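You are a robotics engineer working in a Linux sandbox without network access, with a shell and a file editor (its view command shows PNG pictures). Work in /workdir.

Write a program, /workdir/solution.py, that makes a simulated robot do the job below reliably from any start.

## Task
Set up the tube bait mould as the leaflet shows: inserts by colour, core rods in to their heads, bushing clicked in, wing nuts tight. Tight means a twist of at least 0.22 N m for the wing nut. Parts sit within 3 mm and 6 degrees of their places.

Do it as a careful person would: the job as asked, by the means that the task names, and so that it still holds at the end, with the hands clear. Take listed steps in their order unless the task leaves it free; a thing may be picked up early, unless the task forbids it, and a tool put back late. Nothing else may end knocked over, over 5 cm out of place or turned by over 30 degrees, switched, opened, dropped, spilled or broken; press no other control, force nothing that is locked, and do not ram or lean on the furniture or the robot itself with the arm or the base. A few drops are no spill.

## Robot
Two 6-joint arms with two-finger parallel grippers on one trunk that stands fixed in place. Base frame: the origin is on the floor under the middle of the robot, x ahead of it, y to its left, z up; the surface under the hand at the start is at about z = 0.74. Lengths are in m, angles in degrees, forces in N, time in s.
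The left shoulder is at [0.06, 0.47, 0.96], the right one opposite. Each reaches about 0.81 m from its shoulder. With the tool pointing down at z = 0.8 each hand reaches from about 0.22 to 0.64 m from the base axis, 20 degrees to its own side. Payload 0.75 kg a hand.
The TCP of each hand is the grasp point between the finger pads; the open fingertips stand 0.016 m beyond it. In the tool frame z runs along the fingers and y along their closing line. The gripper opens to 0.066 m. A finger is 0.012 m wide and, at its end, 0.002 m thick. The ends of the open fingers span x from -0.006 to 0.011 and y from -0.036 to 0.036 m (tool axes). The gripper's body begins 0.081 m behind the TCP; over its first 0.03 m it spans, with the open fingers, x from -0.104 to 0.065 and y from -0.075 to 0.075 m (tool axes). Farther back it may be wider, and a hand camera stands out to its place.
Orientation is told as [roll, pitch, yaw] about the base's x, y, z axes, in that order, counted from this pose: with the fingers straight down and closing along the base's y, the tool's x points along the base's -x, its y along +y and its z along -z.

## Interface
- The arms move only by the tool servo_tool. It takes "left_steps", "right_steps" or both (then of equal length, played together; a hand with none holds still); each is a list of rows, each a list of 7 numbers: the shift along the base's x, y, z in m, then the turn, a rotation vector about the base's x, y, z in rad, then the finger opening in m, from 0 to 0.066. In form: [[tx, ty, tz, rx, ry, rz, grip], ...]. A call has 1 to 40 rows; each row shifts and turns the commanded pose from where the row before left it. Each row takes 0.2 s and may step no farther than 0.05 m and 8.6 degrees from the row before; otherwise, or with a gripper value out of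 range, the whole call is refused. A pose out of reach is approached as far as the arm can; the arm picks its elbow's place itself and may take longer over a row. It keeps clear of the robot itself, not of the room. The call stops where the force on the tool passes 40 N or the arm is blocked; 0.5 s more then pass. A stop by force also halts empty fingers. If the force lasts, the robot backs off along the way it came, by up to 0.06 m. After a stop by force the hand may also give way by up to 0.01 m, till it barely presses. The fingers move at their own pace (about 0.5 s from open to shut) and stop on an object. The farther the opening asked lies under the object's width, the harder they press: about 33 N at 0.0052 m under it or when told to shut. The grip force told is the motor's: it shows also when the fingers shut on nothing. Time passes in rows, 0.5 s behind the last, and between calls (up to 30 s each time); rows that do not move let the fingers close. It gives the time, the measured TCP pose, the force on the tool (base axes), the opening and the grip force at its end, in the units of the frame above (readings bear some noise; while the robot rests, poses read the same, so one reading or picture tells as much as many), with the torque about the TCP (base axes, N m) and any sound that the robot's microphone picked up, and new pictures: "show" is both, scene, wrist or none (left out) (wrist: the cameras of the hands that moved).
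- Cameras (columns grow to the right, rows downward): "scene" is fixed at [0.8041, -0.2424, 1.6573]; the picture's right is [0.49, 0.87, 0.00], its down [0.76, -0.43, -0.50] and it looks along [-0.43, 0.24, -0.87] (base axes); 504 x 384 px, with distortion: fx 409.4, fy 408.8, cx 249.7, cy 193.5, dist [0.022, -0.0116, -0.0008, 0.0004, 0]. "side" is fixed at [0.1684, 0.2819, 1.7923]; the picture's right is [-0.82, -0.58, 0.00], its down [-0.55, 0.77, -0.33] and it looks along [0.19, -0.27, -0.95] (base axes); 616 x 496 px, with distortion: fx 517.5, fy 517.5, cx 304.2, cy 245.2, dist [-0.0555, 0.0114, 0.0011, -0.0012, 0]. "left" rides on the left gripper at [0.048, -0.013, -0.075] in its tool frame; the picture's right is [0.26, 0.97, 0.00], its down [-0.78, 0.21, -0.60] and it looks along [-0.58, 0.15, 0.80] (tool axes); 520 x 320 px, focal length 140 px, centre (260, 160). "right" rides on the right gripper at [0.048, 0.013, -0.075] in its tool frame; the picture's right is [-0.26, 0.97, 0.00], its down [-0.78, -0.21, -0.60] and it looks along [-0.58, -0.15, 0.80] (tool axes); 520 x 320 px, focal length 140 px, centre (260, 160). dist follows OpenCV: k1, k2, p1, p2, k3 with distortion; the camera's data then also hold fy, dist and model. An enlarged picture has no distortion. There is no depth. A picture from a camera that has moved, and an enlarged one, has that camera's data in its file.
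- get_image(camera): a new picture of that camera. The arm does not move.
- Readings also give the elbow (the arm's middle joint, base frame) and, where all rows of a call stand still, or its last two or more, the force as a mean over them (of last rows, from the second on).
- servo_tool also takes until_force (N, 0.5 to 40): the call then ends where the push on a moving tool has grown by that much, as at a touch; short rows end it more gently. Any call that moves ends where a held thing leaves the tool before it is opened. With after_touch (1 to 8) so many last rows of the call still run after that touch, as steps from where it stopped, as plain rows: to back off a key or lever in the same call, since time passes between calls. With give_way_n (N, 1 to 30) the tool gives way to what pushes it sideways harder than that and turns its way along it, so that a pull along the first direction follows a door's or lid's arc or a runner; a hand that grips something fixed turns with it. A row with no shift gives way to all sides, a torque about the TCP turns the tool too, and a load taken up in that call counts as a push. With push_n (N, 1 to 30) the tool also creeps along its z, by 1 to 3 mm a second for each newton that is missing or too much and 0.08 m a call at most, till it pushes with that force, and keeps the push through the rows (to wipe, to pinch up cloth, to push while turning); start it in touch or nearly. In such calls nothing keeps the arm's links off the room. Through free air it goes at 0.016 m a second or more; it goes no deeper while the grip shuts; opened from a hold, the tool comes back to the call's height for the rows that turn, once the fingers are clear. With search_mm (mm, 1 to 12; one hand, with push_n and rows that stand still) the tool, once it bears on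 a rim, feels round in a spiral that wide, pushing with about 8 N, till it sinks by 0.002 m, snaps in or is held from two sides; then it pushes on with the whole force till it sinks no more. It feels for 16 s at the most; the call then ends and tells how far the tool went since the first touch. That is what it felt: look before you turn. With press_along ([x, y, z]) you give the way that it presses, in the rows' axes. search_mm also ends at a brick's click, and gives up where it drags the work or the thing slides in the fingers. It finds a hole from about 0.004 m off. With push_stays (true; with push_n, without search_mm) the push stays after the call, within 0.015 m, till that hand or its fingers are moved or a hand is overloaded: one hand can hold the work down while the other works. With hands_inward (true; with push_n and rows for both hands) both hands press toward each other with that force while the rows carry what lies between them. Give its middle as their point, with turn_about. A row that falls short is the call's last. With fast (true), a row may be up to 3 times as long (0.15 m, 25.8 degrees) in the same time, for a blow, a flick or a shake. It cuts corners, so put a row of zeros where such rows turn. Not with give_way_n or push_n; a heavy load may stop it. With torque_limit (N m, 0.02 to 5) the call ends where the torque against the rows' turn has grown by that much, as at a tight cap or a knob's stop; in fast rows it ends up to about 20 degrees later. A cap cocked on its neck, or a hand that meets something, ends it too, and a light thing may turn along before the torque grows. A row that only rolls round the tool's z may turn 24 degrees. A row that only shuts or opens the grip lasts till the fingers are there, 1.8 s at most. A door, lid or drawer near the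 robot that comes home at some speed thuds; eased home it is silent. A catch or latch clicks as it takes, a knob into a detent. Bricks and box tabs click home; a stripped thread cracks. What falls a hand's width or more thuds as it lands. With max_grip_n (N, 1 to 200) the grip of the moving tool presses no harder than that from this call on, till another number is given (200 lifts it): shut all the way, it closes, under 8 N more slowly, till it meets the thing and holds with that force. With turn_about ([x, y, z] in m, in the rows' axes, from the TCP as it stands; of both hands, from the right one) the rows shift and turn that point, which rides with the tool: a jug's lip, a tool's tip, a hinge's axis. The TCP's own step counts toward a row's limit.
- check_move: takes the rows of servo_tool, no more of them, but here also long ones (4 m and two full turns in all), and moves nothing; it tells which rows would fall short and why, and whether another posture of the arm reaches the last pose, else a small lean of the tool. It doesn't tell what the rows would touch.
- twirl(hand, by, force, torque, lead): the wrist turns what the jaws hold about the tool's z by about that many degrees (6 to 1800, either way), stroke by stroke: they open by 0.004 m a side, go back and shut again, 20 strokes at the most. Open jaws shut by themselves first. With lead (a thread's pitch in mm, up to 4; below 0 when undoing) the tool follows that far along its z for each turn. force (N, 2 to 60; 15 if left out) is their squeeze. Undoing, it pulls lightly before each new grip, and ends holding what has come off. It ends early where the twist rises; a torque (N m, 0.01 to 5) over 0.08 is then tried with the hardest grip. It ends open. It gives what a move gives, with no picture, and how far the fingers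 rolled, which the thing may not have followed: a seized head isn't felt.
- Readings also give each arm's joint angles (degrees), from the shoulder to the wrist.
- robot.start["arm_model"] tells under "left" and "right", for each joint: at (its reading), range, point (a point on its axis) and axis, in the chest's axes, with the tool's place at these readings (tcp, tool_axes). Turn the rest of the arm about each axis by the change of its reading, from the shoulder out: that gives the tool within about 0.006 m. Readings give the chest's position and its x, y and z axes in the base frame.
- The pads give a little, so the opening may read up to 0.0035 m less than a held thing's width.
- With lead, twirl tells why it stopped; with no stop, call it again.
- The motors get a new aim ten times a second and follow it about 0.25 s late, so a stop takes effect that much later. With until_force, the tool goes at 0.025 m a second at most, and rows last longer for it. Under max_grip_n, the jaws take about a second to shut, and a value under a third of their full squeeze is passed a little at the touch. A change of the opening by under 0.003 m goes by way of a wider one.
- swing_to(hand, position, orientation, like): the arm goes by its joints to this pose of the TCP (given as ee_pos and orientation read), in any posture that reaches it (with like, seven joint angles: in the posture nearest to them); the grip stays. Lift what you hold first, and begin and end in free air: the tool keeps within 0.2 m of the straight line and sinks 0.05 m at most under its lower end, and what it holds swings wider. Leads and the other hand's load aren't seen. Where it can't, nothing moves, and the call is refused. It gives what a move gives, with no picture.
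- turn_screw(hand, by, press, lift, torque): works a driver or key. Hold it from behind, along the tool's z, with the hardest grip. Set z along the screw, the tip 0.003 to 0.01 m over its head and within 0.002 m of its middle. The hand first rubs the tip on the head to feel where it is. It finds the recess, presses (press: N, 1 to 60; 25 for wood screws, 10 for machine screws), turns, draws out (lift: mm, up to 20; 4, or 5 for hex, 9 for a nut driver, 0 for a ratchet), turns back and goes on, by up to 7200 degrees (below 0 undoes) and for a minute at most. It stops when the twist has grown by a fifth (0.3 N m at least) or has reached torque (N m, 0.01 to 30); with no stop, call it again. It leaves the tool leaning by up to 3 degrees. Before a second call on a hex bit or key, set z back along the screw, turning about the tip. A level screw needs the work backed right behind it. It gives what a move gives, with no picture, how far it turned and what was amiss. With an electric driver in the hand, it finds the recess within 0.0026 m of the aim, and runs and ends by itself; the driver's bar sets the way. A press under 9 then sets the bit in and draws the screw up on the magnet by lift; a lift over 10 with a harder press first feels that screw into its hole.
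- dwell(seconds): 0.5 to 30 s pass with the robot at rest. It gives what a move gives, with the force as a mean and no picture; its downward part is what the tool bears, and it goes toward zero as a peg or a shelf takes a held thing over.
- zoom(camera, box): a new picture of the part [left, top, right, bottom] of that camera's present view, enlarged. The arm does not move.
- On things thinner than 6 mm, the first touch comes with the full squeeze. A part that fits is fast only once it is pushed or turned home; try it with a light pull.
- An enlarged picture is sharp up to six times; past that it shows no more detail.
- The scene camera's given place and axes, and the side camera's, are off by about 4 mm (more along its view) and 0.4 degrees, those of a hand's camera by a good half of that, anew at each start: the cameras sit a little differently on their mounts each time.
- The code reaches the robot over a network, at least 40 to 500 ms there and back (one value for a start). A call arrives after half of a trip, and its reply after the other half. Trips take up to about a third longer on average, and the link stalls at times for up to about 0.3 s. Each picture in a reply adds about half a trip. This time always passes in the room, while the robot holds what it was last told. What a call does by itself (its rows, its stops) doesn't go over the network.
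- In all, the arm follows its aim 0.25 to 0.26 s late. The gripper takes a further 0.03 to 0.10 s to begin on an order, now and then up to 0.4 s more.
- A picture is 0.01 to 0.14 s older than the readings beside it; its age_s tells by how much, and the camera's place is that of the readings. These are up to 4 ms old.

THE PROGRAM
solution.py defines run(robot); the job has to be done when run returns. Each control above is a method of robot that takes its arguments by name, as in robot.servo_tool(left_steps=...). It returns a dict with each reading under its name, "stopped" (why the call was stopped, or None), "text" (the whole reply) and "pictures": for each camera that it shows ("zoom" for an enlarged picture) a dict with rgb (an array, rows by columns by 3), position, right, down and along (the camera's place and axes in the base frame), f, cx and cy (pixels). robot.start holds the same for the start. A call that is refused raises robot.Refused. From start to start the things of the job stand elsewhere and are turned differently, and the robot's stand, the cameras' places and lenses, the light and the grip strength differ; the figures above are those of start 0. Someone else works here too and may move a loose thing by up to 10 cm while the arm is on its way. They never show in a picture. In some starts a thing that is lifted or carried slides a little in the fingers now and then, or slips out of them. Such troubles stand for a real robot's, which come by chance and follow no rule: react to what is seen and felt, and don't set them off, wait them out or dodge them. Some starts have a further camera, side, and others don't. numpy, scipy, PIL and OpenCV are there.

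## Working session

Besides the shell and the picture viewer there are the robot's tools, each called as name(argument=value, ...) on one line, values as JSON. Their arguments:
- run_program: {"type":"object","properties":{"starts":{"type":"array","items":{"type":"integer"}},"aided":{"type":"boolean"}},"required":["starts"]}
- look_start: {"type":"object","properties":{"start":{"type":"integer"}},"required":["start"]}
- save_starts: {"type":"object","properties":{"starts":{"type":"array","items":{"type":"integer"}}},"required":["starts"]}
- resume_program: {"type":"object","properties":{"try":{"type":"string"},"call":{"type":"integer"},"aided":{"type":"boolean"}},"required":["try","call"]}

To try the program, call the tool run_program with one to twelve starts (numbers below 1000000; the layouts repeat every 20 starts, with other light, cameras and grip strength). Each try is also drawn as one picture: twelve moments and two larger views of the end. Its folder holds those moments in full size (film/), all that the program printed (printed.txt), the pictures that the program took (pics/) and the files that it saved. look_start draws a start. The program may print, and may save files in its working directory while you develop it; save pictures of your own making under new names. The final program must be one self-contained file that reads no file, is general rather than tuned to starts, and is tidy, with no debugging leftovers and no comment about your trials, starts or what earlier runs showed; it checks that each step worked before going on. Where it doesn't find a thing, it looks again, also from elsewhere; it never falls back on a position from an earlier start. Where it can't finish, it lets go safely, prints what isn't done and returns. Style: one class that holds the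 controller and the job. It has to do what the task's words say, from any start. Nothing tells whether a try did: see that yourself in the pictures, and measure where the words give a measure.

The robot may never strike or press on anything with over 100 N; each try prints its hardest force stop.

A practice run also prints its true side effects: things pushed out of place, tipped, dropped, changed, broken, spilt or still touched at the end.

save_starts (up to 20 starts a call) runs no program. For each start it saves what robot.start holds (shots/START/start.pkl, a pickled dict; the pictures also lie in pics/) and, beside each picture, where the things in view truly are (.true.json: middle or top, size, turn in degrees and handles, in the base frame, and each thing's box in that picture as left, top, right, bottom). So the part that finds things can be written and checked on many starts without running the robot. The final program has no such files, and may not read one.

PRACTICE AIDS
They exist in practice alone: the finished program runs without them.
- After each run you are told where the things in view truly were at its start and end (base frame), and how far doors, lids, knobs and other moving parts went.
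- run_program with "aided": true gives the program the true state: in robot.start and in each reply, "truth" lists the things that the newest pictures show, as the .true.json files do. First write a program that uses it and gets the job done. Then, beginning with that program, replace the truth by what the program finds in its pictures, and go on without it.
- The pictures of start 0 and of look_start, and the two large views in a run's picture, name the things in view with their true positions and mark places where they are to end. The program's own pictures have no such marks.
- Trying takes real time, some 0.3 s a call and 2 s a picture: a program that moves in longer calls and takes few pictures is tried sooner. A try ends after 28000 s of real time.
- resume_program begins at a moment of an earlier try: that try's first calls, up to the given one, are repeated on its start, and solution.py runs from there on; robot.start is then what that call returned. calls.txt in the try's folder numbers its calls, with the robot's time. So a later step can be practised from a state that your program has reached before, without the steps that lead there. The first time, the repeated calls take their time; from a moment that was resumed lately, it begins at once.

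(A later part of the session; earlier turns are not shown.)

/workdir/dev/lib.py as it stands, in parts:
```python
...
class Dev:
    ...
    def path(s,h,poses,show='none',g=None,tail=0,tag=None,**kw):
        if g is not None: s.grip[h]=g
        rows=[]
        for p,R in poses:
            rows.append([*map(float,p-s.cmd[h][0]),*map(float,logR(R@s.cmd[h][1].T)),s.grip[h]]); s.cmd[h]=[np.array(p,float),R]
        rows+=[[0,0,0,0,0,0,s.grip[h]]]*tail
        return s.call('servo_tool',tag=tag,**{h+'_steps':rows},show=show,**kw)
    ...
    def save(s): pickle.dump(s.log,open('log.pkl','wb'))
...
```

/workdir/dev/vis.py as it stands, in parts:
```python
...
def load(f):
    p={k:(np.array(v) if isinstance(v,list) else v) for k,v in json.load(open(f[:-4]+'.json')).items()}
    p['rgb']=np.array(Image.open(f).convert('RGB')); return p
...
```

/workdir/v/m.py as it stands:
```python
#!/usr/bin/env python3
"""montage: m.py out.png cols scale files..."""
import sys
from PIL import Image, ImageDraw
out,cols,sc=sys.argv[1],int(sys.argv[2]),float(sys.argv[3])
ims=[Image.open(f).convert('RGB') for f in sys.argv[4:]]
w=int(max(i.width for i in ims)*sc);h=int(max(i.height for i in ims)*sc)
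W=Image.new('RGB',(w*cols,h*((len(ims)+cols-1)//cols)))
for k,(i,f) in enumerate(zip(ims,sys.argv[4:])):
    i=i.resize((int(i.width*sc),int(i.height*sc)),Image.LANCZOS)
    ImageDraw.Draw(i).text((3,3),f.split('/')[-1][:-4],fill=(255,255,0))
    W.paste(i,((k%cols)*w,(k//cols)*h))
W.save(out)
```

run_program(starts=[184,186,181,182,188,189,191,196,197,183])

```text
start 184: the program ran to its end; ended at 2182 s after 1201 calls; force stops 0; side effects: none; picture: runs/038_start184/film.png
truly, at the start (base frame, m): guide pin middle [0.6, 0.143, 0.766], turned 63.0 degrees; guide pin middle [0.64, 0.296, 0.746], turned 91.0 degrees; red skirt insert middle [0.415, -0.23, 0.759], turned -90.0 degrees; core rod middle [0.525, -0.14, 0.765], turned -90.0 degrees; gold skirt insert middle [0.396, -0.282, 0.759], turned 87.0 degrees; core rod middle [0.525, -0.178, 0.765], turned -90.0 degrees; green skirt insert middle [0.349, -0.131, 0.759], turned 19.0 degrees; core rod middle [0.525, -0.216, 0.765], turned -90.0 degrees; blue skirt insert middle [0.321, -0.253, 0.759], turned 30.0 degrees; core rod middle [0.525, -0.254, 0.765], turned -90.0 degrees; purple skirt insert middle [0.301, -0.163, 0.759], turned 153.0 degrees; core rod middle [0.525, -0.292, 0.765], turned -90.0 degrees; tube mould lid middle [0.535, 0.34, 0.784], turned -90.0 degrees; clamp washer middle [0.41, 0.275, 0.761], turned -90.0 degrees; clamp washer middle [0.41, 0.325, 0.761], turned -90.0 degrees; sprue bushing middle [0.378, -0.036, 0.762], turned -87.0 degrees
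truly, at the end (base frame, m): guide pin middle [0.448, -0.035, 0.778], turned 56.0 degrees; guide pin middle [0.52, 0.135, 0.778], turned -147.0 degrees; red skirt insert middle [0.458, 0.106, 0.775], turned -91.0 degrees; core rod middle [0.46, 0.106, 0.777], turned -92.0 degrees; gold skirt insert middle [0.458, 0.078, 0.775], turned -91.0 degrees; core rod middle [0.46, 0.078, 0.777], turned -91.0 degrees; green skirt insert middle [0.458, 0.05, 0.775], turned 89.0 degrees; core rod middle [0.46, 0.05, 0.777], turned -91.0 degrees; blue skirt insert middle [0.457, 0.022, 0.775], turned 89.0 degrees; core rod middle [0.459, 0.022, 0.777], turned -91.0 degrees; purple skirt insert middle [0.457, -0.006, 0.775], turned -91.0 degrees; core rod middle [0.459, -0.006, 0.777], turned -91.0 degrees; tube mould lid middle [0.485, 0.05, 0.798], turned -91.0 degrees; clamp washer middle [0.484, -0.035, 0.792], turned 114.0 degrees; clamp washer middle [0.486, 0.135, 0.792], turned -99.0 degrees; sprue bushing middle [0.519, 0.05, 0.79], turned -73.0 degrees
The wing nut is tight at 0.40 N m.
Trying again: the wing nut has not caught the thread.
Trying again: the wing nut left the fingers.
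The wing nut is tight at 0.44 N m.
The mould is set up.

start 186: the program ran to its end; ended at 2145 s after 1297 calls; force stops 0; side effects: none; picture: runs/038_start186/film.png
truly, at the start (base frame, m): guide pin middle [0.348, 0.151, 0.766], turned 38.0 degrees; guide pin middle [0.654, -0.034, 0.766], turned 124.0 degrees; red skirt insert middle [0.465, -0.28, 0.759], turned -90.0 degrees; core rod middle [0.576, -0.19, 0.765], turned -90.0 degrees; gold skirt insert middle [0.445, -0.423, 0.75], turned 77.0 degrees; core rod middle [0.576, -0.228, 0.765], turned -90.0 degrees; green skirt insert middle [0.347, -0.208, 0.759], turned -34.0 degrees; core rod middle [0.576, -0.266, 0.765], turned -90.0 degrees; blue skirt insert middle [0.396, -0.343, 0.759], turned 148.0 degrees; core rod middle [0.576, -0.304, 0.765], turned -90.0 degrees; purple skirt insert middle [0.394, -0.254, 0.759], turned 13.0 degrees; core rod middle [0.576, -0.342, 0.765], turned -90.0 degrees; tube mould lid middle [0.585, 0.29, 0.784], turned -90.0 degrees; clamp washer middle [0.46, 0.225, 0.761], turned -90.0 degrees; clamp washer middle [0.46, 0.275, 0.761], turned -90.0 degrees; sprue bushing middle [0.503, -0.161, 0.762], turned -71.0 degrees
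truly, at the end (base frame, m): guide pin middle [0.564, 0.083, 0.778], turned 125.0 degrees; guide pin middle [0.497, -0.088, 0.778], turned 170.0 degrees; red skirt insert middle [0.502, 0.053, 0.775], turned 91.0 degrees; core rod middle [0.504, 0.053, 0.777], turned -89.0 degrees; gold skirt insert middle [0.503, 0.025, 0.775], turned -89.0 degrees; core rod middle [0.504, 0.025, 0.777], turned -89.0 degrees; green skirt insert middle [0.503, -0.002, 0.775], turned 91.0 degrees; core rod middle [0.505, -0.003, 0.777], turned -89.0 degrees; blue skirt insert middle [0.504, -0.03, 0.775], turned -89.0 degrees; core rod middle [0.505, -0.031, 0.777], turned -89.0 degrees; purple skirt insert middle [0.504, -0.058, 0.775], turned 91.0 degrees; core rod middle [0.505, -0.059, 0.777], turned -89.0 degrees; tube mould lid middle [0.53, -0.003, 0.798], turned -89.0 degrees; clamp washer middle [0.532, -0.086, 0.792], turned -132.0 degrees; clamp washer middle [0.529, 0.082, 0.792], turned -61.0 degrees; sprue bushing middle [0.564, -0.002, 0.79], turned -37.0 degrees
Trying again: the insert is not where it was.
Trying again: the fingers missed the washer.
Trying again: the wing nut left the fingers.
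The wing nut is tight at 0.42 N m.
The wing nut is tight at 0.45 N m.
The mould is set up.

start 181: the program ran to its end; ended at 1876 s after 1139 calls; force stops 0; side effects: none; picture: runs/038_start181/film.png
truly, at the start (base frame, m): guide pin middle [0.537, -0.005, 0.766], turned -33.0 degrees; guide pin middle [0.312, 0.342, 0.766], turned -63.0 degrees; red skirt insert middle [0.379, -0.276, 0.759], turned -136.0 degrees; core rod middle [0.475, -0.19, 0.765], turned -90.0 degrees; gold skirt insert middle [0.394, -0.371, 0.759], turned -54.0 degrees; core rod middle [0.475, -0.228, 0.765], turned -90.0 degrees; green skirt insert middle [0.276, -0.179, 0.759], turned -46.0 degrees; core rod middle [0.475, -0.266, 0.765], turned -90.0 degrees; blue skirt insert middle [0.31, -0.307, 0.759], turned 110.0 degrees; core rod middle [0.475, -0.304, 0.765], turned -90.0 degrees; purple skirt insert middle [0.354, -0.225, 0.759], turned 144.0 degrees; core rod middle [0.475, -0.342, 0.765], turned -90.0 degrees; tube mould lid middle [0.485, 0.29, 0.784], turned -90.0 degrees; clamp washer middle [0.36, 0.225, 0.761], turned -90.0 degrees; clamp washer middle [0.36, 0.275, 0.761], turned -90.0 degrees; sprue bushing middle [0.425, -0.132, 0.762], turned -101.0 degrees
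truly, at the end (base frame, m): guide pin middle [0.398, -0.084, 0.778], turned -149.0 degrees; guide pin middle [0.468, 0.086, 0.778], turned 56.0 degrees; red skirt insert middle [0.406, 0.057, 0.775], turned 90.0 degrees; core rod middle [0.408, 0.057, 0.777], turned -90.0 degrees; gold skirt insert middle [0.406, 0.029, 0.775], turned 90.0 degrees; core rod middle [0.408, 0.029, 0.777], turned -90.0 degrees; green skirt insert middle [0.406, 0.001, 0.775], turned 90.0 degrees; core rod middle [0.408, 0.001, 0.777], turned -90.0 degrees; blue skirt insert middle [0.406, -0.027, 0.775], turned -90.0 degrees; core rod middle [0.408, -0.027, 0.777], turned -90.0 degrees; purple skirt insert middle [0.406, -0.055, 0.775], turned 90.0 degrees; core rod middle [0.408, -0.055, 0.777], turned -90.0 degrees; tube mould lid middle [0.433, 0.0, 0.798], turned -90.0 degrees; clamp washer middle [0.432, -0.084, 0.792], turned -174.0 degrees; clamp washer middle [0.434, 0.086, 0.792], turned -76.0 degrees; sprue bushing middle [0.467, 0.0, 0.79], turned -177.0 degrees
Trying again: the guide pin has swung in the fingers.
Trying again: the guide pin is not seen in the fingers.
Trying again: the guide pin has swung in the fingers.
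The wing nut is tight at 0.45 N m.
The wing nut is tight at 0.43 N m.
The mould is set up.

start 182: the program ran to its end; ended at 1340 s after 863 calls; force stops 0; side effects: none; picture: runs/038_start182/film.png
truly, at the start (base frame, m): guide pin middle [0.44, 0.051, 0.766], turned -26.0 degrees; guide pin middle [0.497, 0.305, 0.766], turned -145.0 degrees; red skirt insert middle [0.465, -0.28, 0.759], turned -90.0 degrees; core rod middle [0.575, -0.19, 0.765], turned -90.0 degrees; gold skirt insert middle [0.399, -0.339, 0.759], turned 98.0 degrees; core rod middle [0.575, -0.228, 0.765], turned -90.0 degrees; green skirt insert middle [0.359, -0.175, 0.759], turned -58.0 degrees; core rod middle [0.575, -0.266, 0.765], turned -90.0 degrees; blue skirt insert middle [0.465, -0.32, 0.759], turned -90.0 degrees; core rod middle [0.575, -0.304, 0.765], turned -90.0 degrees; purple skirt insert middle [0.497, -0.237, 0.759], turned -113.0 degrees; core rod middle [0.575, -0.342, 0.765], turned -90.0 degrees; tube mould lid middle [0.585, 0.29, 0.784], turned -90.0 degrees; clamp washer middle [0.46, 0.225, 0.761], turned -90.0 degrees; clamp washer middle [0.46, 0.275, 0.761], turned -90.0 degrees; sprue bushing middle [0.405, -0.157, 0.762], turned -79.0 degrees
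truly, at the end (base frame, m): guide pin middle [0.5, -0.084, 0.778], turned 11.0 degrees; guide pin middle [0.57, 0.086, 0.778], turned 137.0 degrees; red skirt insert middle [0.508, 0.057, 0.775], turned 90.0 degrees; core rod middle [0.51, 0.057, 0.777], turned -90.0 degrees; gold skirt insert middle [0.508, 0.029, 0.775], turned -90.0 degrees; core rod middle [0.51, 0.029, 0.777], turned -90.0 degrees; green skirt insert middle [0.508, 0.001, 0.775], turned 90.0 degrees; core rod middle [0.509, 0.001, 0.777], turned -90.0 degrees; blue skirt insert middle [0.508, -0.027, 0.775], turned -90.0 degrees; core rod middle [0.509, -0.027, 0.777], turned -90.0 degrees; purple skirt insert middle [0.508, -0.055, 0.775], turned 90.0 degrees; core rod middle [0.509, -0.055, 0.777], turned -90.0 degrees; tube mould lid middle [0.535, 0.0, 0.798], turned -90.0 degrees; clamp washer middle [0.457, 0.232, 0.761], turned -100.0 degrees; clamp washer middle [0.46, 0.275, 0.761], turned -90.0 degrees; sprue bushing middle [0.569, 0.0, 0.79], turned -62.0 degrees
Trying again: the core rod is not where it was.
Trying again: the core rod is not where it was.
Trying again: the core rod is not where it was.
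Trying again: the seat is out of reach.
Trying again: the seat is out of reach.
Trying again: the seat is out of reach.
Trying again: the seat is out of reach.
Trying again: the seat is out of reach.
Trying again: the seat is out of reach.
Trying again: the seat is out of reach.
Trying again: the seat is out of reach.
Trying again: the seat is out of reach.
Trying again: the seat is out of reach.
Trying again: the seat is out of reach.
Trying again: the seat is out of reach.
Giving up: too much went wrong.
Trying again: the seat is out of reach.
Trying again: the seat is out of reach.
Not done: washer, washer, wing nut, wing nut.

start 188: the program ran to its end; ended at 1860 s after 1090 calls; force stops 0; side effects: none; picture: runs/038_start188/film.png
truly, at the start (base frame, m): guide pin middle [0.528, 0.064, 0.766], turned 111.0 degrees; guide pin middle [0.442, 0.394, 0.766], turned 61.0 degrees; red skirt insert middle [0.365, -0.28, 0.759], turned -90.0 degrees; core rod middle [0.476, -0.191, 0.765], turned -90.0 degrees; gold skirt insert middle [0.341, -0.371, 0.759], turned -173.0 degrees; core rod middle [0.476, -0.229, 0.765], turned -90.0 degrees; green skirt insert middle [0.377, -0.208, 0.759], turned 148.0 degrees; core rod middle [0.476, -0.267, 0.765], turned -90.0 degrees; blue skirt insert middle [0.297, -0.308, 0.759], turned 90.0 degrees; core rod middle [0.476, -0.305, 0.765], turned -90.0 degrees; purple skirt insert middle [0.313, -0.227, 0.759], turned -90.0 degrees; core rod middle [0.476, -0.343, 0.765], turned -90.0 degrees; tube mould lid middle [0.554, 0.286, 0.772], turned -4.0 degrees; clamp washer middle [0.36, 0.225, 0.761], turned -90.0 degrees; clamp washer middle [0.36, 0.275, 0.761], turned -90.0 degrees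; sprue bushing middle [0.282, -0.165, 0.762], turned -36.0 degrees
truly, at the end (base frame, m): guide pin middle [0.397, -0.083, 0.778], turned 64.0 degrees; guide pin middle [0.467, 0.086, 0.778], turned -45.0 degrees; red skirt insert middle [0.406, 0.058, 0.775], turned -90.0 degrees; core rod middle [0.407, 0.058, 0.777], turned -90.0 degrees; gold skirt insert middle [0.405, 0.03, 0.775], turned -90.0 degrees; core rod middle [0.407, 0.029, 0.777], turned -90.0 degrees; green skirt insert middle [0.405, 0.002, 0.775], turned 90.0 degrees; core rod middle [0.407, 0.002, 0.777], turned -90.0 degrees; blue skirt insert middle [0.405, -0.026, 0.775], turned -90.0 degrees; core rod middle [0.407, -0.026, 0.777], turned -90.0 degrees; core rod middle [0.407, -0.054, 0.777], turned -90.0 degrees; tube mould lid middle [0.432, 0.001, 0.798], turned -90.0 degrees; clamp washer middle [0.431, -0.083, 0.792], turned -175.0 degrees; clamp washer middle [0.432, 0.086, 0.792], turned -97.0 degrees; sprue bushing middle [0.466, 0.001, 0.79], turned 64.0 degrees; wing nut middle [0.433, 0.087, 0.805], turned 64.0 degrees
The wing nut is tight at 0.48 N m.
The wing nut is tight at 0.42 N m.
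The mould is set up.

start 189: the program ran to its end; ended at 2207 s after 1342 calls; force stops 0; side effects: none; picture: runs/038_start189/film.png
truly, at the start (base frame, m): guide pin middle [0.494, 0.26, 0.766], turned -101.0 degrees; guide pin middle [0.378, 0.124, 0.766], turned -79.0 degrees; red skirt insert middle [0.437, -0.228, 0.759], turned -55.0 degrees; core rod middle [0.575, -0.14, 0.765], turned -90.0 degrees; gold skirt insert middle [0.435, -0.305, 0.759], turned -177.0 degrees; core rod middle [0.575, -0.178, 0.765], turned -90.0 degrees; green skirt insert middle [0.384, -0.146, 0.759], turned 23.0 degrees; core rod middle [0.575, -0.216, 0.765], turned -90.0 degrees; blue skirt insert middle [0.375, -0.248, 0.759], turned 158.0 degrees; core rod middle [0.575, -0.254, 0.765], turned -90.0 degrees; purple skirt insert middle [0.447, -0.166, 0.759], turned 140.0 degrees; core rod middle [0.575, -0.292, 0.765], turned -90.0 degrees; tube mould lid middle [0.585, 0.34, 0.784], turned -90.0 degrees; clamp washer middle [0.46, 0.275, 0.761], turned -90.0 degrees; clamp washer middle [0.46, 0.325, 0.761], turned -90.0 degrees; sprue bushing middle [0.415, -0.082, 0.762], turned 83.0 degrees
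truly, at the end (base frame, m): guide pin middle [0.568, 0.133, 0.778], turned 123.0 degrees; guide pin middle [0.496, -0.036, 0.778], turned -35.0 degrees; red skirt insert middle [0.506, 0.105, 0.775], turned 89.0 degrees; core rod middle [0.508, 0.105, 0.777], turned -91.0 degrees; gold skirt insert middle [0.506, 0.077, 0.775], turned 89.0 degrees; core rod middle [0.508, 0.077, 0.777], turned -91.0 degrees; green skirt insert middle [0.505, 0.05, 0.775], turned 89.0 degrees; core rod middle [0.507, 0.049, 0.777], turned -91.0 degrees; core rod middle [0.507, 0.021, 0.777], turned -91.0 degrees; purple skirt insert middle [0.505, -0.006, 0.775], turned -91.0 degrees; core rod middle [0.507, -0.007, 0.777], turned -91.0 degrees; tube mould lid middle [0.533, 0.049, 0.798], turned -91.0 degrees; clamp washer middle [0.531, -0.035, 0.792], turned 161.0 degrees; clamp washer middle [0.533, 0.134, 0.792], turned -165.0 degrees; sprue bushing middle [0.567, 0.048, 0.79], turned 124.0 degrees; wing nut middle [0.533, 0.134, 0.805], turned 50.0 degrees
Trying again: the fingers do not get round the wing nut.
The wing nut is tight at 0.41 N m.
The wing nut is tight at 0.43 N m.
The mould is set up.

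start 191: the program ran to its end; ended at 2389 s after 1270 calls; force stops 0; side effects: none; picture: runs/038_start191/film.png
truly, at the start (base frame, m): guide pin middle [0.485, 0.365, 0.766], turned -139.0 degrees; guide pin middle [0.509, -0.134, 0.766], turned -24.0 degrees; red skirt insert middle [0.469, -0.312, 0.759], turned 47.0 degrees; core rod middle [0.575, -0.19, 0.765], turned -90.0 degrees; gold skirt insert middle [0.395, -0.373, 0.759], turned 123.0 degrees; core rod middle [0.575, -0.228, 0.765], turned -90.0 degrees; green skirt insert middle [0.438, -0.193, 0.759], turned -11.0 degrees; core rod middle [0.575, -0.266, 0.765], turned -90.0 degrees; blue skirt insert middle [0.419, -0.33, 0.759], turned -5.0 degrees; core rod middle [0.575, -0.304, 0.765], turned -90.0 degrees; purple skirt insert middle [0.423, -0.24, 0.759], turned 134.0 degrees; core rod middle [0.575, -0.342, 0.765], turned -90.0 degrees; tube mould lid middle [0.585, 0.29, 0.784], turned -90.0 degrees; clamp washer middle [0.46, 0.225, 0.761], turned -90.0 degrees; clamp washer middle [0.46, 0.275, 0.761], turned -90.0 degrees; sprue bushing middle [0.355, -0.115, 0.762], turned 85.0 degrees
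truly, at the end (base frame, m): guide pin middle [0.564, 0.094, 0.778], turned -92.0 degrees; guide pin middle [0.522, -0.085, 0.778], turned -2.0 degrees; red skirt insert middle [0.508, 0.055, 0.775], turned 99.0 degrees; core rod middle [0.51, 0.056, 0.777], turned -81.0 degrees; gold skirt insert middle [0.513, 0.028, 0.775], turned -81.0 degrees; core rod middle [0.514, 0.028, 0.777], turned -81.0 degrees; green skirt insert middle [0.517, 0.001, 0.775], turned 99.0 degrees; core rod middle [0.518, 0.001, 0.777], turned -81.0 degrees; blue skirt insert middle [0.521, -0.027, 0.775], turned 99.0 degrees; core rod middle [0.522, -0.027, 0.777], turned -81.0 degrees; purple skirt insert middle [0.525, -0.055, 0.775], turned -81.0 degrees; core rod middle [0.526, -0.055, 0.777], turned -81.0 degrees; tube mould lid middle [0.543, 0.004, 0.798], turned -81.0 degrees; clamp washer middle [0.557, -0.079, 0.792], turned -104.0 degrees; clamp washer middle [0.529, 0.088, 0.792], turned -177.0 degrees; sprue bushing middle [0.576, 0.009, 0.79], turned 139.0 degrees
Trying again: the fingers do not get round the wing nut.
The wing nut is tight at 0.44 N m.
The wing nut is tight at 0.43 N m.
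The mould is set up.

start 196: the program ran to its end; ended at 1851 s after 1160 calls; force stops 1, the hardest at 40 N; side effects: none; picture: runs/038_start196/film.png
truly, at the start (base frame, m): guide pin middle [0.59, 0.235, 0.755], turned -46.0 degrees; guide pin middle [0.416, 0.132, 0.766], turned -128.0 degrees; red skirt insert middle [0.397, -0.257, 0.759], turned -120.0 degrees; core rod middle [0.475, -0.19, 0.765], turned -90.0 degrees; gold skirt insert middle [0.391, -0.391, 0.759], turned 165.0 degrees; core rod middle [0.475, -0.228, 0.765], turned -90.0 degrees; green skirt insert middle [0.332, -0.188, 0.759], turned -56.0 degrees; core rod middle [0.475, -0.266, 0.765], turned -90.0 degrees; blue skirt insert middle [0.311, -0.294, 0.759], turned -4.0 degrees; core rod middle [0.475, -0.304, 0.765], turned -90.0 degrees; purple skirt insert middle [0.34, -0.238, 0.759], turned -168.0 degrees; core rod middle [0.475, -0.342, 0.765], turned -90.0 degrees; tube mould lid middle [0.485, 0.29, 0.784], turned -90.0 degrees; clamp washer middle [0.36, 0.225, 0.761], turned -90.0 degrees; clamp washer middle [0.36, 0.275, 0.761], turned -90.0 degrees; sprue bushing middle [0.274, -0.084, 0.762], turned 3.0 degrees
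truly, at the end (base frame, m): guide pin middle [0.396, -0.083, 0.778], turned -88.0 degrees; red skirt insert middle [0.405, 0.057, 0.775], turned 90.0 degrees; core rod middle [0.407, 0.057, 0.777], turned -91.0 degrees; gold skirt insert middle [0.405, 0.029, 0.775], turned -90.0 degrees; core rod middle [0.407, 0.029, 0.777], turned -90.0 degrees; green skirt insert middle [0.405, 0.001, 0.775], turned 89.0 degrees; core rod middle [0.407, 0.001, 0.777], turned -91.0 degrees; blue skirt insert middle [0.404, -0.027, 0.775], turned -91.0 degrees; core rod middle [0.407, -0.027, 0.777], turned -91.0 degrees; purple skirt insert middle [0.404, -0.055, 0.775], turned 89.0 degrees; core rod middle [0.406, -0.055, 0.777], turned -91.0 degrees; tube mould lid middle [0.432, 0.001, 0.798], turned -91.0 degrees; clamp washer middle [0.431, -0.084, 0.792], turned -38.0 degrees; clamp washer middle [0.432, 0.086, 0.792], turned -96.0 degrees; sprue bushing middle [0.466, 0.001, 0.79], turned 75.0 degrees; wing nut middle [0.433, 0.086, 0.805], turned 63.0 degrees
Trying again: the left arm stopped: stopped in row 1 (left hand): the force on the tool passed its limit at 40 N (the readings are from after the stop); the commanded pose is now the measured one.
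The wing nut is tight at 0.43 N m.
The wing nut is tight at 0.44 N m.
The mould is set up.

start 197: the program ran to its end; ended at 2319 s after 1210 calls; force stops 0; side effects: none; picture: runs/038_start197/film.png
truly, at the start (base frame, m): guide pin middle [0.549, -0.043, 0.766], turned -130.0 degrees; guide pin middle [0.543, -0.115, 0.766], turned 62.0 degrees; red skirt insert middle [0.375, -0.266, 0.759], turned 163.0 degrees; core rod middle [0.476, -0.19, 0.765], turned -90.0 degrees; gold skirt insert middle [0.368, -0.409, 0.754], turned 15.0 degrees; core rod middle [0.476, -0.228, 0.765], turned -90.0 degrees; green skirt insert middle [0.403, -0.218, 0.759], turned 46.0 degrees; core rod middle [0.476, -0.266, 0.765], turned -90.0 degrees; blue skirt insert middle [0.269, -0.32, 0.759], turned 167.0 degrees; core rod middle [0.476, -0.304, 0.765], turned -90.0 degrees; purple skirt insert middle [0.305, -0.239, 0.759], turned -148.0 degrees; core rod middle [0.476, -0.342, 0.765], turned -90.0 degrees; tube mould lid middle [0.485, 0.29, 0.784], turned -90.0 degrees; clamp washer middle [0.36, 0.225, 0.761], turned -90.0 degrees; clamp washer middle [0.36, 0.275, 0.761], turned -90.0 degrees; sprue bushing middle [0.437, -0.137, 0.762], turned 55.0 degrees
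truly, at the end (base frame, m): guide pin middle [0.469, 0.084, 0.778], turned 159.0 degrees; guide pin middle [0.397, -0.085, 0.778], turned 53.0 degrees; red skirt insert middle [0.407, 0.056, 0.775], turned 89.0 degrees; core rod middle [0.409, 0.056, 0.777], turned -91.0 degrees; core rod middle [0.408, 0.028, 0.777], turned -90.0 degrees; green skirt insert middle [0.406, 0.0, 0.775], turned 89.0 degrees; core rod middle [0.408, 0.0, 0.777], turned -90.0 degrees; blue skirt insert middle [0.406, -0.028, 0.775], turned -91.0 degrees; core rod middle [0.408, -0.028, 0.777], turned -90.0 degrees; purple skirt insert middle [0.405, -0.056, 0.775], turned 89.0 degrees; core rod middle [0.407, -0.056, 0.777], turned -90.0 degrees; tube mould lid middle [0.433, -0.001, 0.798], turned -91.0 degrees; clamp washer middle [0.432, -0.085, 0.792], turned -38.0 degrees; clamp washer middle [0.434, 0.085, 0.792], turned -84.0 degrees; sprue bushing middle [0.467, -0.001, 0.79], turned -20.0 degrees; wing nut middle [0.434, 0.085, 0.805], turned 62.0 degrees
The wing nut is tight at 0.41 N m.
The wing nut is tight at 0.42 N m.
The mould is set up.

start 183: the program ran to its end; ended at 2802 s after 1408 calls; force stops 0; side effects: none; picture: runs/038_start183/film.png
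truly, at the start (base frame, m): guide pin middle [0.368, 0.523, 0.755], turned -129.0 degrees; guide pin middle [0.31, 0.086, 0.766], turned -109.0 degrees; red skirt insert middle [0.355, -0.184, 0.759], turned 154.0 degrees; core rod middle [0.525, -0.09, 0.765], turned -90.0 degrees; gold skirt insert middle [0.341, -0.285, 0.759], turned -153.0 degrees; core rod middle [0.525, -0.128, 0.765], turned -90.0 degrees; green skirt insert middle [0.415, -0.1, 0.759], turned -90.0 degrees; core rod middle [0.525, -0.166, 0.765], turned -90.0 degrees; blue skirt insert middle [0.393, -0.24, 0.759], turned -166.0 degrees; core rod middle [0.525, -0.204, 0.765], turned -90.0 degrees; purple skirt insert middle [0.345, -0.135, 0.759], turned -161.0 degrees; core rod middle [0.525, -0.242, 0.765], turned -90.0 degrees; tube mould lid middle [0.535, 0.39, 0.784], turned -90.0 degrees; clamp washer middle [0.41, 0.325, 0.761], turned -90.0 degrees; clamp washer middle [0.41, 0.375, 0.761], turned -90.0 degrees; sprue bushing middle [0.394, 0.009, 0.762], turned -77.0 degrees
truly, at the end (base frame, m): guide pin middle [0.517, 0.185, 0.778], turned 20.0 degrees; guide pin middle [0.444, 0.016, 0.778], turned -35.0 degrees; red skirt insert middle [0.454, 0.157, 0.775], turned 89.0 degrees; core rod middle [0.456, 0.157, 0.777], turned -91.0 degrees; gold skirt insert middle [0.454, 0.129, 0.775], turned -91.0 degrees; core rod middle [0.456, 0.129, 0.777], turned -91.0 degrees; green skirt insert middle [0.453, 0.101, 0.775], turned 89.0 degrees; core rod middle [0.455, 0.101, 0.777], turned -91.0 degrees; blue skirt insert middle [0.453, 0.073, 0.775], turned -91.0 degrees; core rod middle [0.455, 0.073, 0.777], turned -91.0 degrees; purple skirt insert middle [0.453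, 0.045, 0.775], turned -91.0 degrees; core rod middle [0.455, 0.045, 0.777], turned -91.0 degrees; tube mould lid middle [0.48, 0.1, 0.798], turned -91.0 degrees; clamp washer middle [0.479, 0.016, 0.792], turned -24.0 degrees; clamp washer middle [0.482, 0.185, 0.792], turned -55.0 degrees; sprue bushing middle [0.514, 0.1, 0.79], turned 11.0 degrees
Trying again: the guide pin does not go in.
Trying again: the guide pin does not go in.
The wing nut is tight at 0.51 N m.
The wing nut is tight at 0.48 N m.
The mould is set up.
```

```bash
cd /workdir; cp solution.py dev/solution_038.py; cd runs; ls 038_start182 038_start182/film; ls 038_start182/pics | tail -12; tail -n 32 038_start182/calls.txt; cat 038_start182/pics/$(ls 038_start182/pics | grep json | sort -n | tail -1)
```

```text
038_start182:
calls.txt
film
film.png
pics
printed.txt
solution.py

038_start182/film:
00_0s.png
01_57s.png
02_103s.png
03_149s.png
04_211s.png
05_300s.png
06_476s.png
07_663s.png
08_871s.png
09_1019s.png
10_1193s.png
11_1340s.png
901_zoom.json
901_zoom.png
902_zoom.json
902_zoom.png
904_zoom.json
904_zoom.png
905_zoom.json
905_zoom.png
907_zoom.json
907_zoom.png
915_zoom.json
915_zoom.png
832 1287.6 s zoom
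833 1287.7 s zoom
834 1295.2 s servo_tool
835 1295.3 s zoom
836 1296.7 s servo_tool
837 1298.0 s servo_tool
838 1299.4 s servo_tool
839 1300.2 s servo_tool
840 1300.9 s servo_tool
841 1302.1 s servo_tool
842 1303.3 s servo_tool
843 1304.6 s servo_tool
844 1306.1 s servo_tool
845 1306.1 s zoom
846 1306.2 s zoom
847 1312.7 s servo_tool
848 1312.7 s zoom
849 1312.8 s zoom
850 1316.3 s servo_tool
851 1316.3 s zoom
852 1317.7 s servo_tool
853 1318.9 s servo_tool
854 1319.6 s servo_tool
855 1321.1 s servo_tool
856 1322.3 s servo_tool
857 1323.8 s servo_tool
858 1323.9 s zoom
859 1329.7 s servo_tool
860 1331.0 s servo_tool
861 1332.8 s servo_tool
862 1338.6 s servo_tool
863 1339.7 s servo_tool
{"position": [0.4909, 0.3114, 0.8329], "right": [0.9341, -0.3168, -0.1646], "down": [0.0583, -0.3195, 0.9458], "along": [-0.3522, -0.8931, -0.2799], "f": 838.8, "cx": 274.9, "cy": 264.6, "age_s": 0.107}
```

```bash
cd /workdir/runs/038_start182; F=$(ls pics/*zoom.png | sort -t/ -k2 -n | tail -16); python ../../v/m.py ../../v/a.png 4 0.6 $F; for f in $F; do python -c "
import json;d=json.load(open('$f'[:-3]+'json'));print('$f',d['position'],d['along'],d['f'])"; done
```

```text
pics/865_zoom.png [0.38, -0.0647, 0.8888] [0.1877, -0.2276, -0.9555] 641.5
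pics/867_zoom.png [0.4946, 0.0052, 0.9591] [0.256, -0.1791, -0.9499] 354.2
pics/870_zoom.png [0.525, 0.0062, 0.9295] [0.2611, -0.1773, -0.9489] 641.5
pics/874_zoom.png [0.525, 0.0051, 0.9111] [0.2585, -0.1773, -0.9497] 242.7
pics/875_zoom.png [0.525, 0.005, 0.9111] [0.2586, -0.1773, -0.9496] 640.1
pics/885_zoom.png [0.4858, 0.0118, 0.9502] [-0.0264, -0.1608, -0.9867] 363.1
pics/886_zoom.png [0.4858, 0.0118, 0.9502] [-0.0267, -0.1609, -0.9866] 701.7
pics/888_zoom.png [0.5414, 0.0955, 0.8678] [0.4097, -0.9008, -0.1439] 140.3
pics/889_zoom.png [0.5414, 0.0955, 0.8678] [0.4097, -0.9008, -0.1439] 489.8
pics/891_zoom.png [0.5381, 0.0047, 0.966] [-0.1257, -0.0996, -0.987] 317.3
pics/901_zoom.png [0.5274, 0.0122, 0.9319] [-0.2067, -0.05, -0.9771] 246.7
pics/902_zoom.png [0.5273, 0.0123, 0.9317] [-0.2071, -0.0497, -0.9771] 574.6
pics/904_zoom.png [0.5425, 0.0944, 0.8688] [0.4007, -0.905, -0.1432] 140.3
pics/905_zoom.png [0.5425, 0.0944, 0.8688] [0.4007, -0.905, -0.143] 488.1
pics/907_zoom.png [0.4927, 0.3088, 0.8308] [-0.349, -0.8956, -0.2761] 831.6
pics/915_zoom.png [0.4909, 0.3114, 0.8329] [-0.3522, -0.8931, -0.2799] 838.8
```

View /workdir/v/a.png

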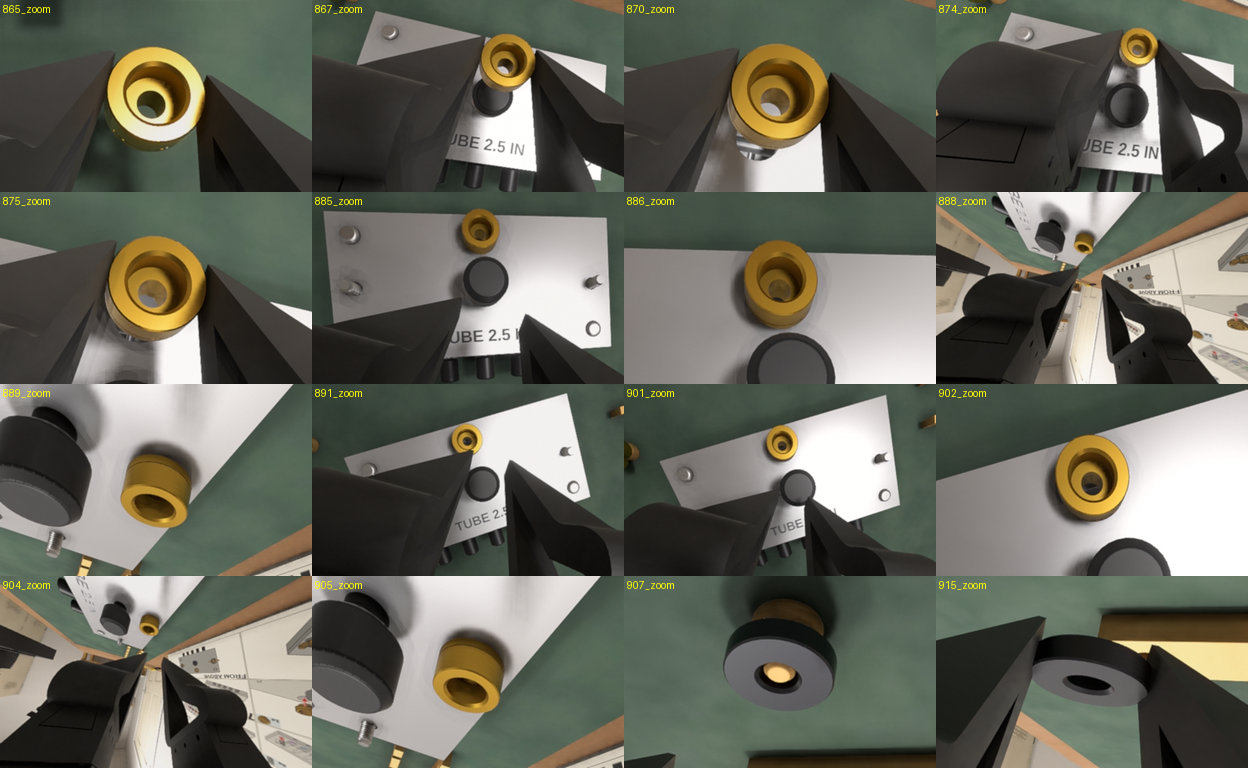

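```bash
cd /workdir/runs; grep -v "s zoom$\|s servo_tool$" 038_start196/calls.txt; cat 038_start196/printed.txt; grep -n -B12 -A6 "swing_to" 038_start196/calls.txt | awk '{print $2,$4}' | tr '\n' ';' | cut -c1-2500
```

```text
1 1.3 s swing_to
3 6.2 s swing_to
887 1260.5 s swing_to
1021 1560.1 s swing_to
1158 1842.8 s swing_to
Trying again: the left arm stopped: stopped in row 1 (left hand): the force on the tool passed its limit at 40 N (the readings are from after the stop); the commanded pose is now the measured one.
The wing nut is tight at 0.43 N m.
The wing nut is tight at 0.44 N m.
The mould is set up.
1.3 swing_to;5.5 servo_tool;6.2 swing_to;9.8 servo_tool;9.9 zoom;10.2 zoom;10.4 zoom;14.9 servo_tool;14.9 zoom; ;1250.5 servo_tool;1250.6 zoom;1250.7 zoom;1251.8 servo_tool;1252.7 servo_tool;1253.4 servo_tool;1254.3 servo_tool;1255.4 servo_tool;1256.4 servo_tool;1257.6 servo_tool;1259.1 servo_tool;1259.2 zoom;1260.5 swing_to;1262.1 servo_tool;1262.2 zoom;1262.3 zoom;1263.5 servo_tool;1264.5 servo_tool;1264.6 zoom; ;1531.4 servo_tool;1531.5 zoom;1531.6 zoom;1537.8 servo_tool;1539.4 servo_tool;1547.5 servo_tool;1553.5 servo_tool;1554.5 servo_tool;1555.5 servo_tool;1556.4 servo_tool;1557.7 servo_tool;1559.2 servo_tool;1560.1 swing_to;1564.8 servo_tool;1567.8 servo_tool;1567.9 zoom;1569.1 servo_tool;1570.5 servo_tool;1571.9 servo_tool; ;1815.3 servo_tool;1816.9 servo_tool;1817.7 servo_tool;1818.7 servo_tool;1826.8 servo_tool;1835.3 servo_tool;1836.3 servo_tool;1837.2 servo_tool;1838.2 servo_tool;1839.2 servo_tool;1840.4 servo_tool;1842.0 servo_tool;1842.8 swing_to;1849.8 servo_tool;1850.9 servo_tool;
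```

View /workdir/runs/038_start196/film.png

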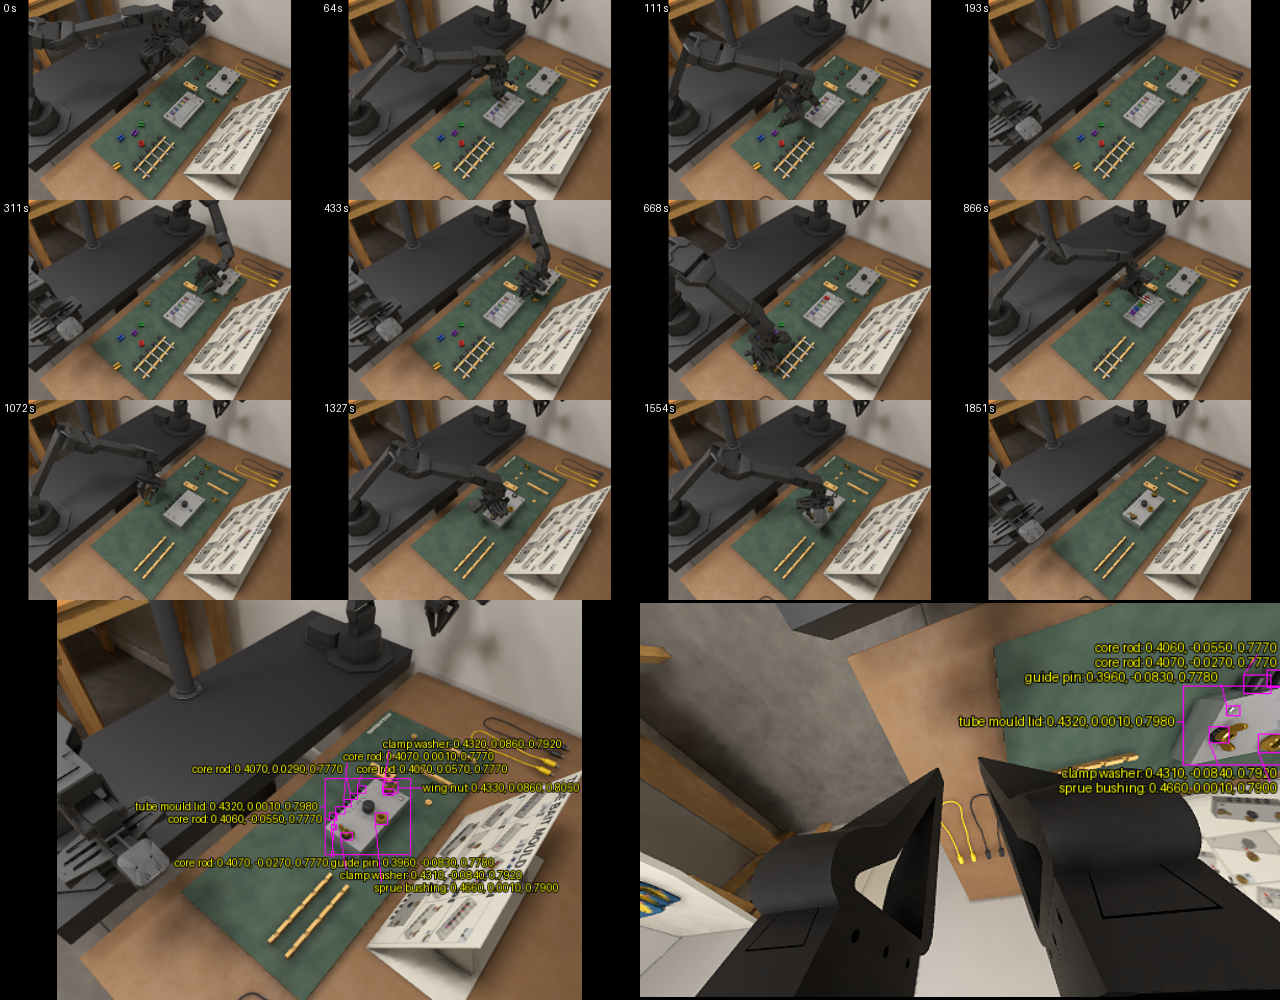

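```bash
cd /workdir; cat > dev/pics.py <<'E'
"""pics.py run first last [cols scale]: montage of the zoom pictures of these calls."""
import sys,glob,os,json
from PIL import Image,ImageDraw
d='/workdir/runs/'+sys.argv[1]; a,b=int(sys.argv[2]),int(sys.argv[3]); cols=int(sys.argv[4]) if len(sys.argv)>4 else 4; sc=float(sys.argv[5]) if len(sys.argv)>5 else .6
C=[l.split() for l in open(d+'/calls.txt')]; z=[int(c[0]) for c in C if c[3]=='zoom']
P=sorted(glob.glob(d+'/pics/*zoom.png'),key=lambda f:int(os.path.basename(f).split('_')[0])); assert len(P)==len(z),(len(P),len(z))
S=[(n,f) for n,f in zip(z,P) if a<=n<=b]; w,h=int(520*sc),int(320*sc)
W=Image.new('RGB',(w*cols,h*((len(S)+cols-1)//cols)))
for k,(n,f) in enumerate(S):
    j=json.load(open(f[:-3]+'json')); i=Image.open(f).convert('RGB').resize((w,h),Image.LANCZOS)
    ImageDraw.Draw(i).text((3,3),f"{n} {[round(v*1000) for v in j['position']]}",fill=(255,255,0)); W.paste(i,(k%cols*w,k//cols*h))
W.save('/workdir/v/a.png')
print(' '.join(f"{c[0]}{c[3][:2]}" if c[3]!='servo_tool' else f"{float(c[1])-float(p[1]):.1f}s" for p,c in zip(C,C[1:]) if a<=int(c[0])<=b))
E
python dev/pics.py 038_start196 860 905
```

```text
860zo 861zo 862zo 863zo 8.2s 865zo 1.4s 1.4s 1.3s 1.2s 1.6s 871zo 3.5s 873zo 874zo 1.4s 876zo 877zo 1.1s 0.9s 0.7s 0.9s 1.1s 1.0s 1.2s 1.5s 886zo 887sw 1.6s 889zo 890zo 1.2s 1.0s 893zo 894zo 0.8s 0.8s 0.8s 0.7s 1.2s 2.4s 2.3s 1.2s 0.8s 1.6s 1.8s
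```

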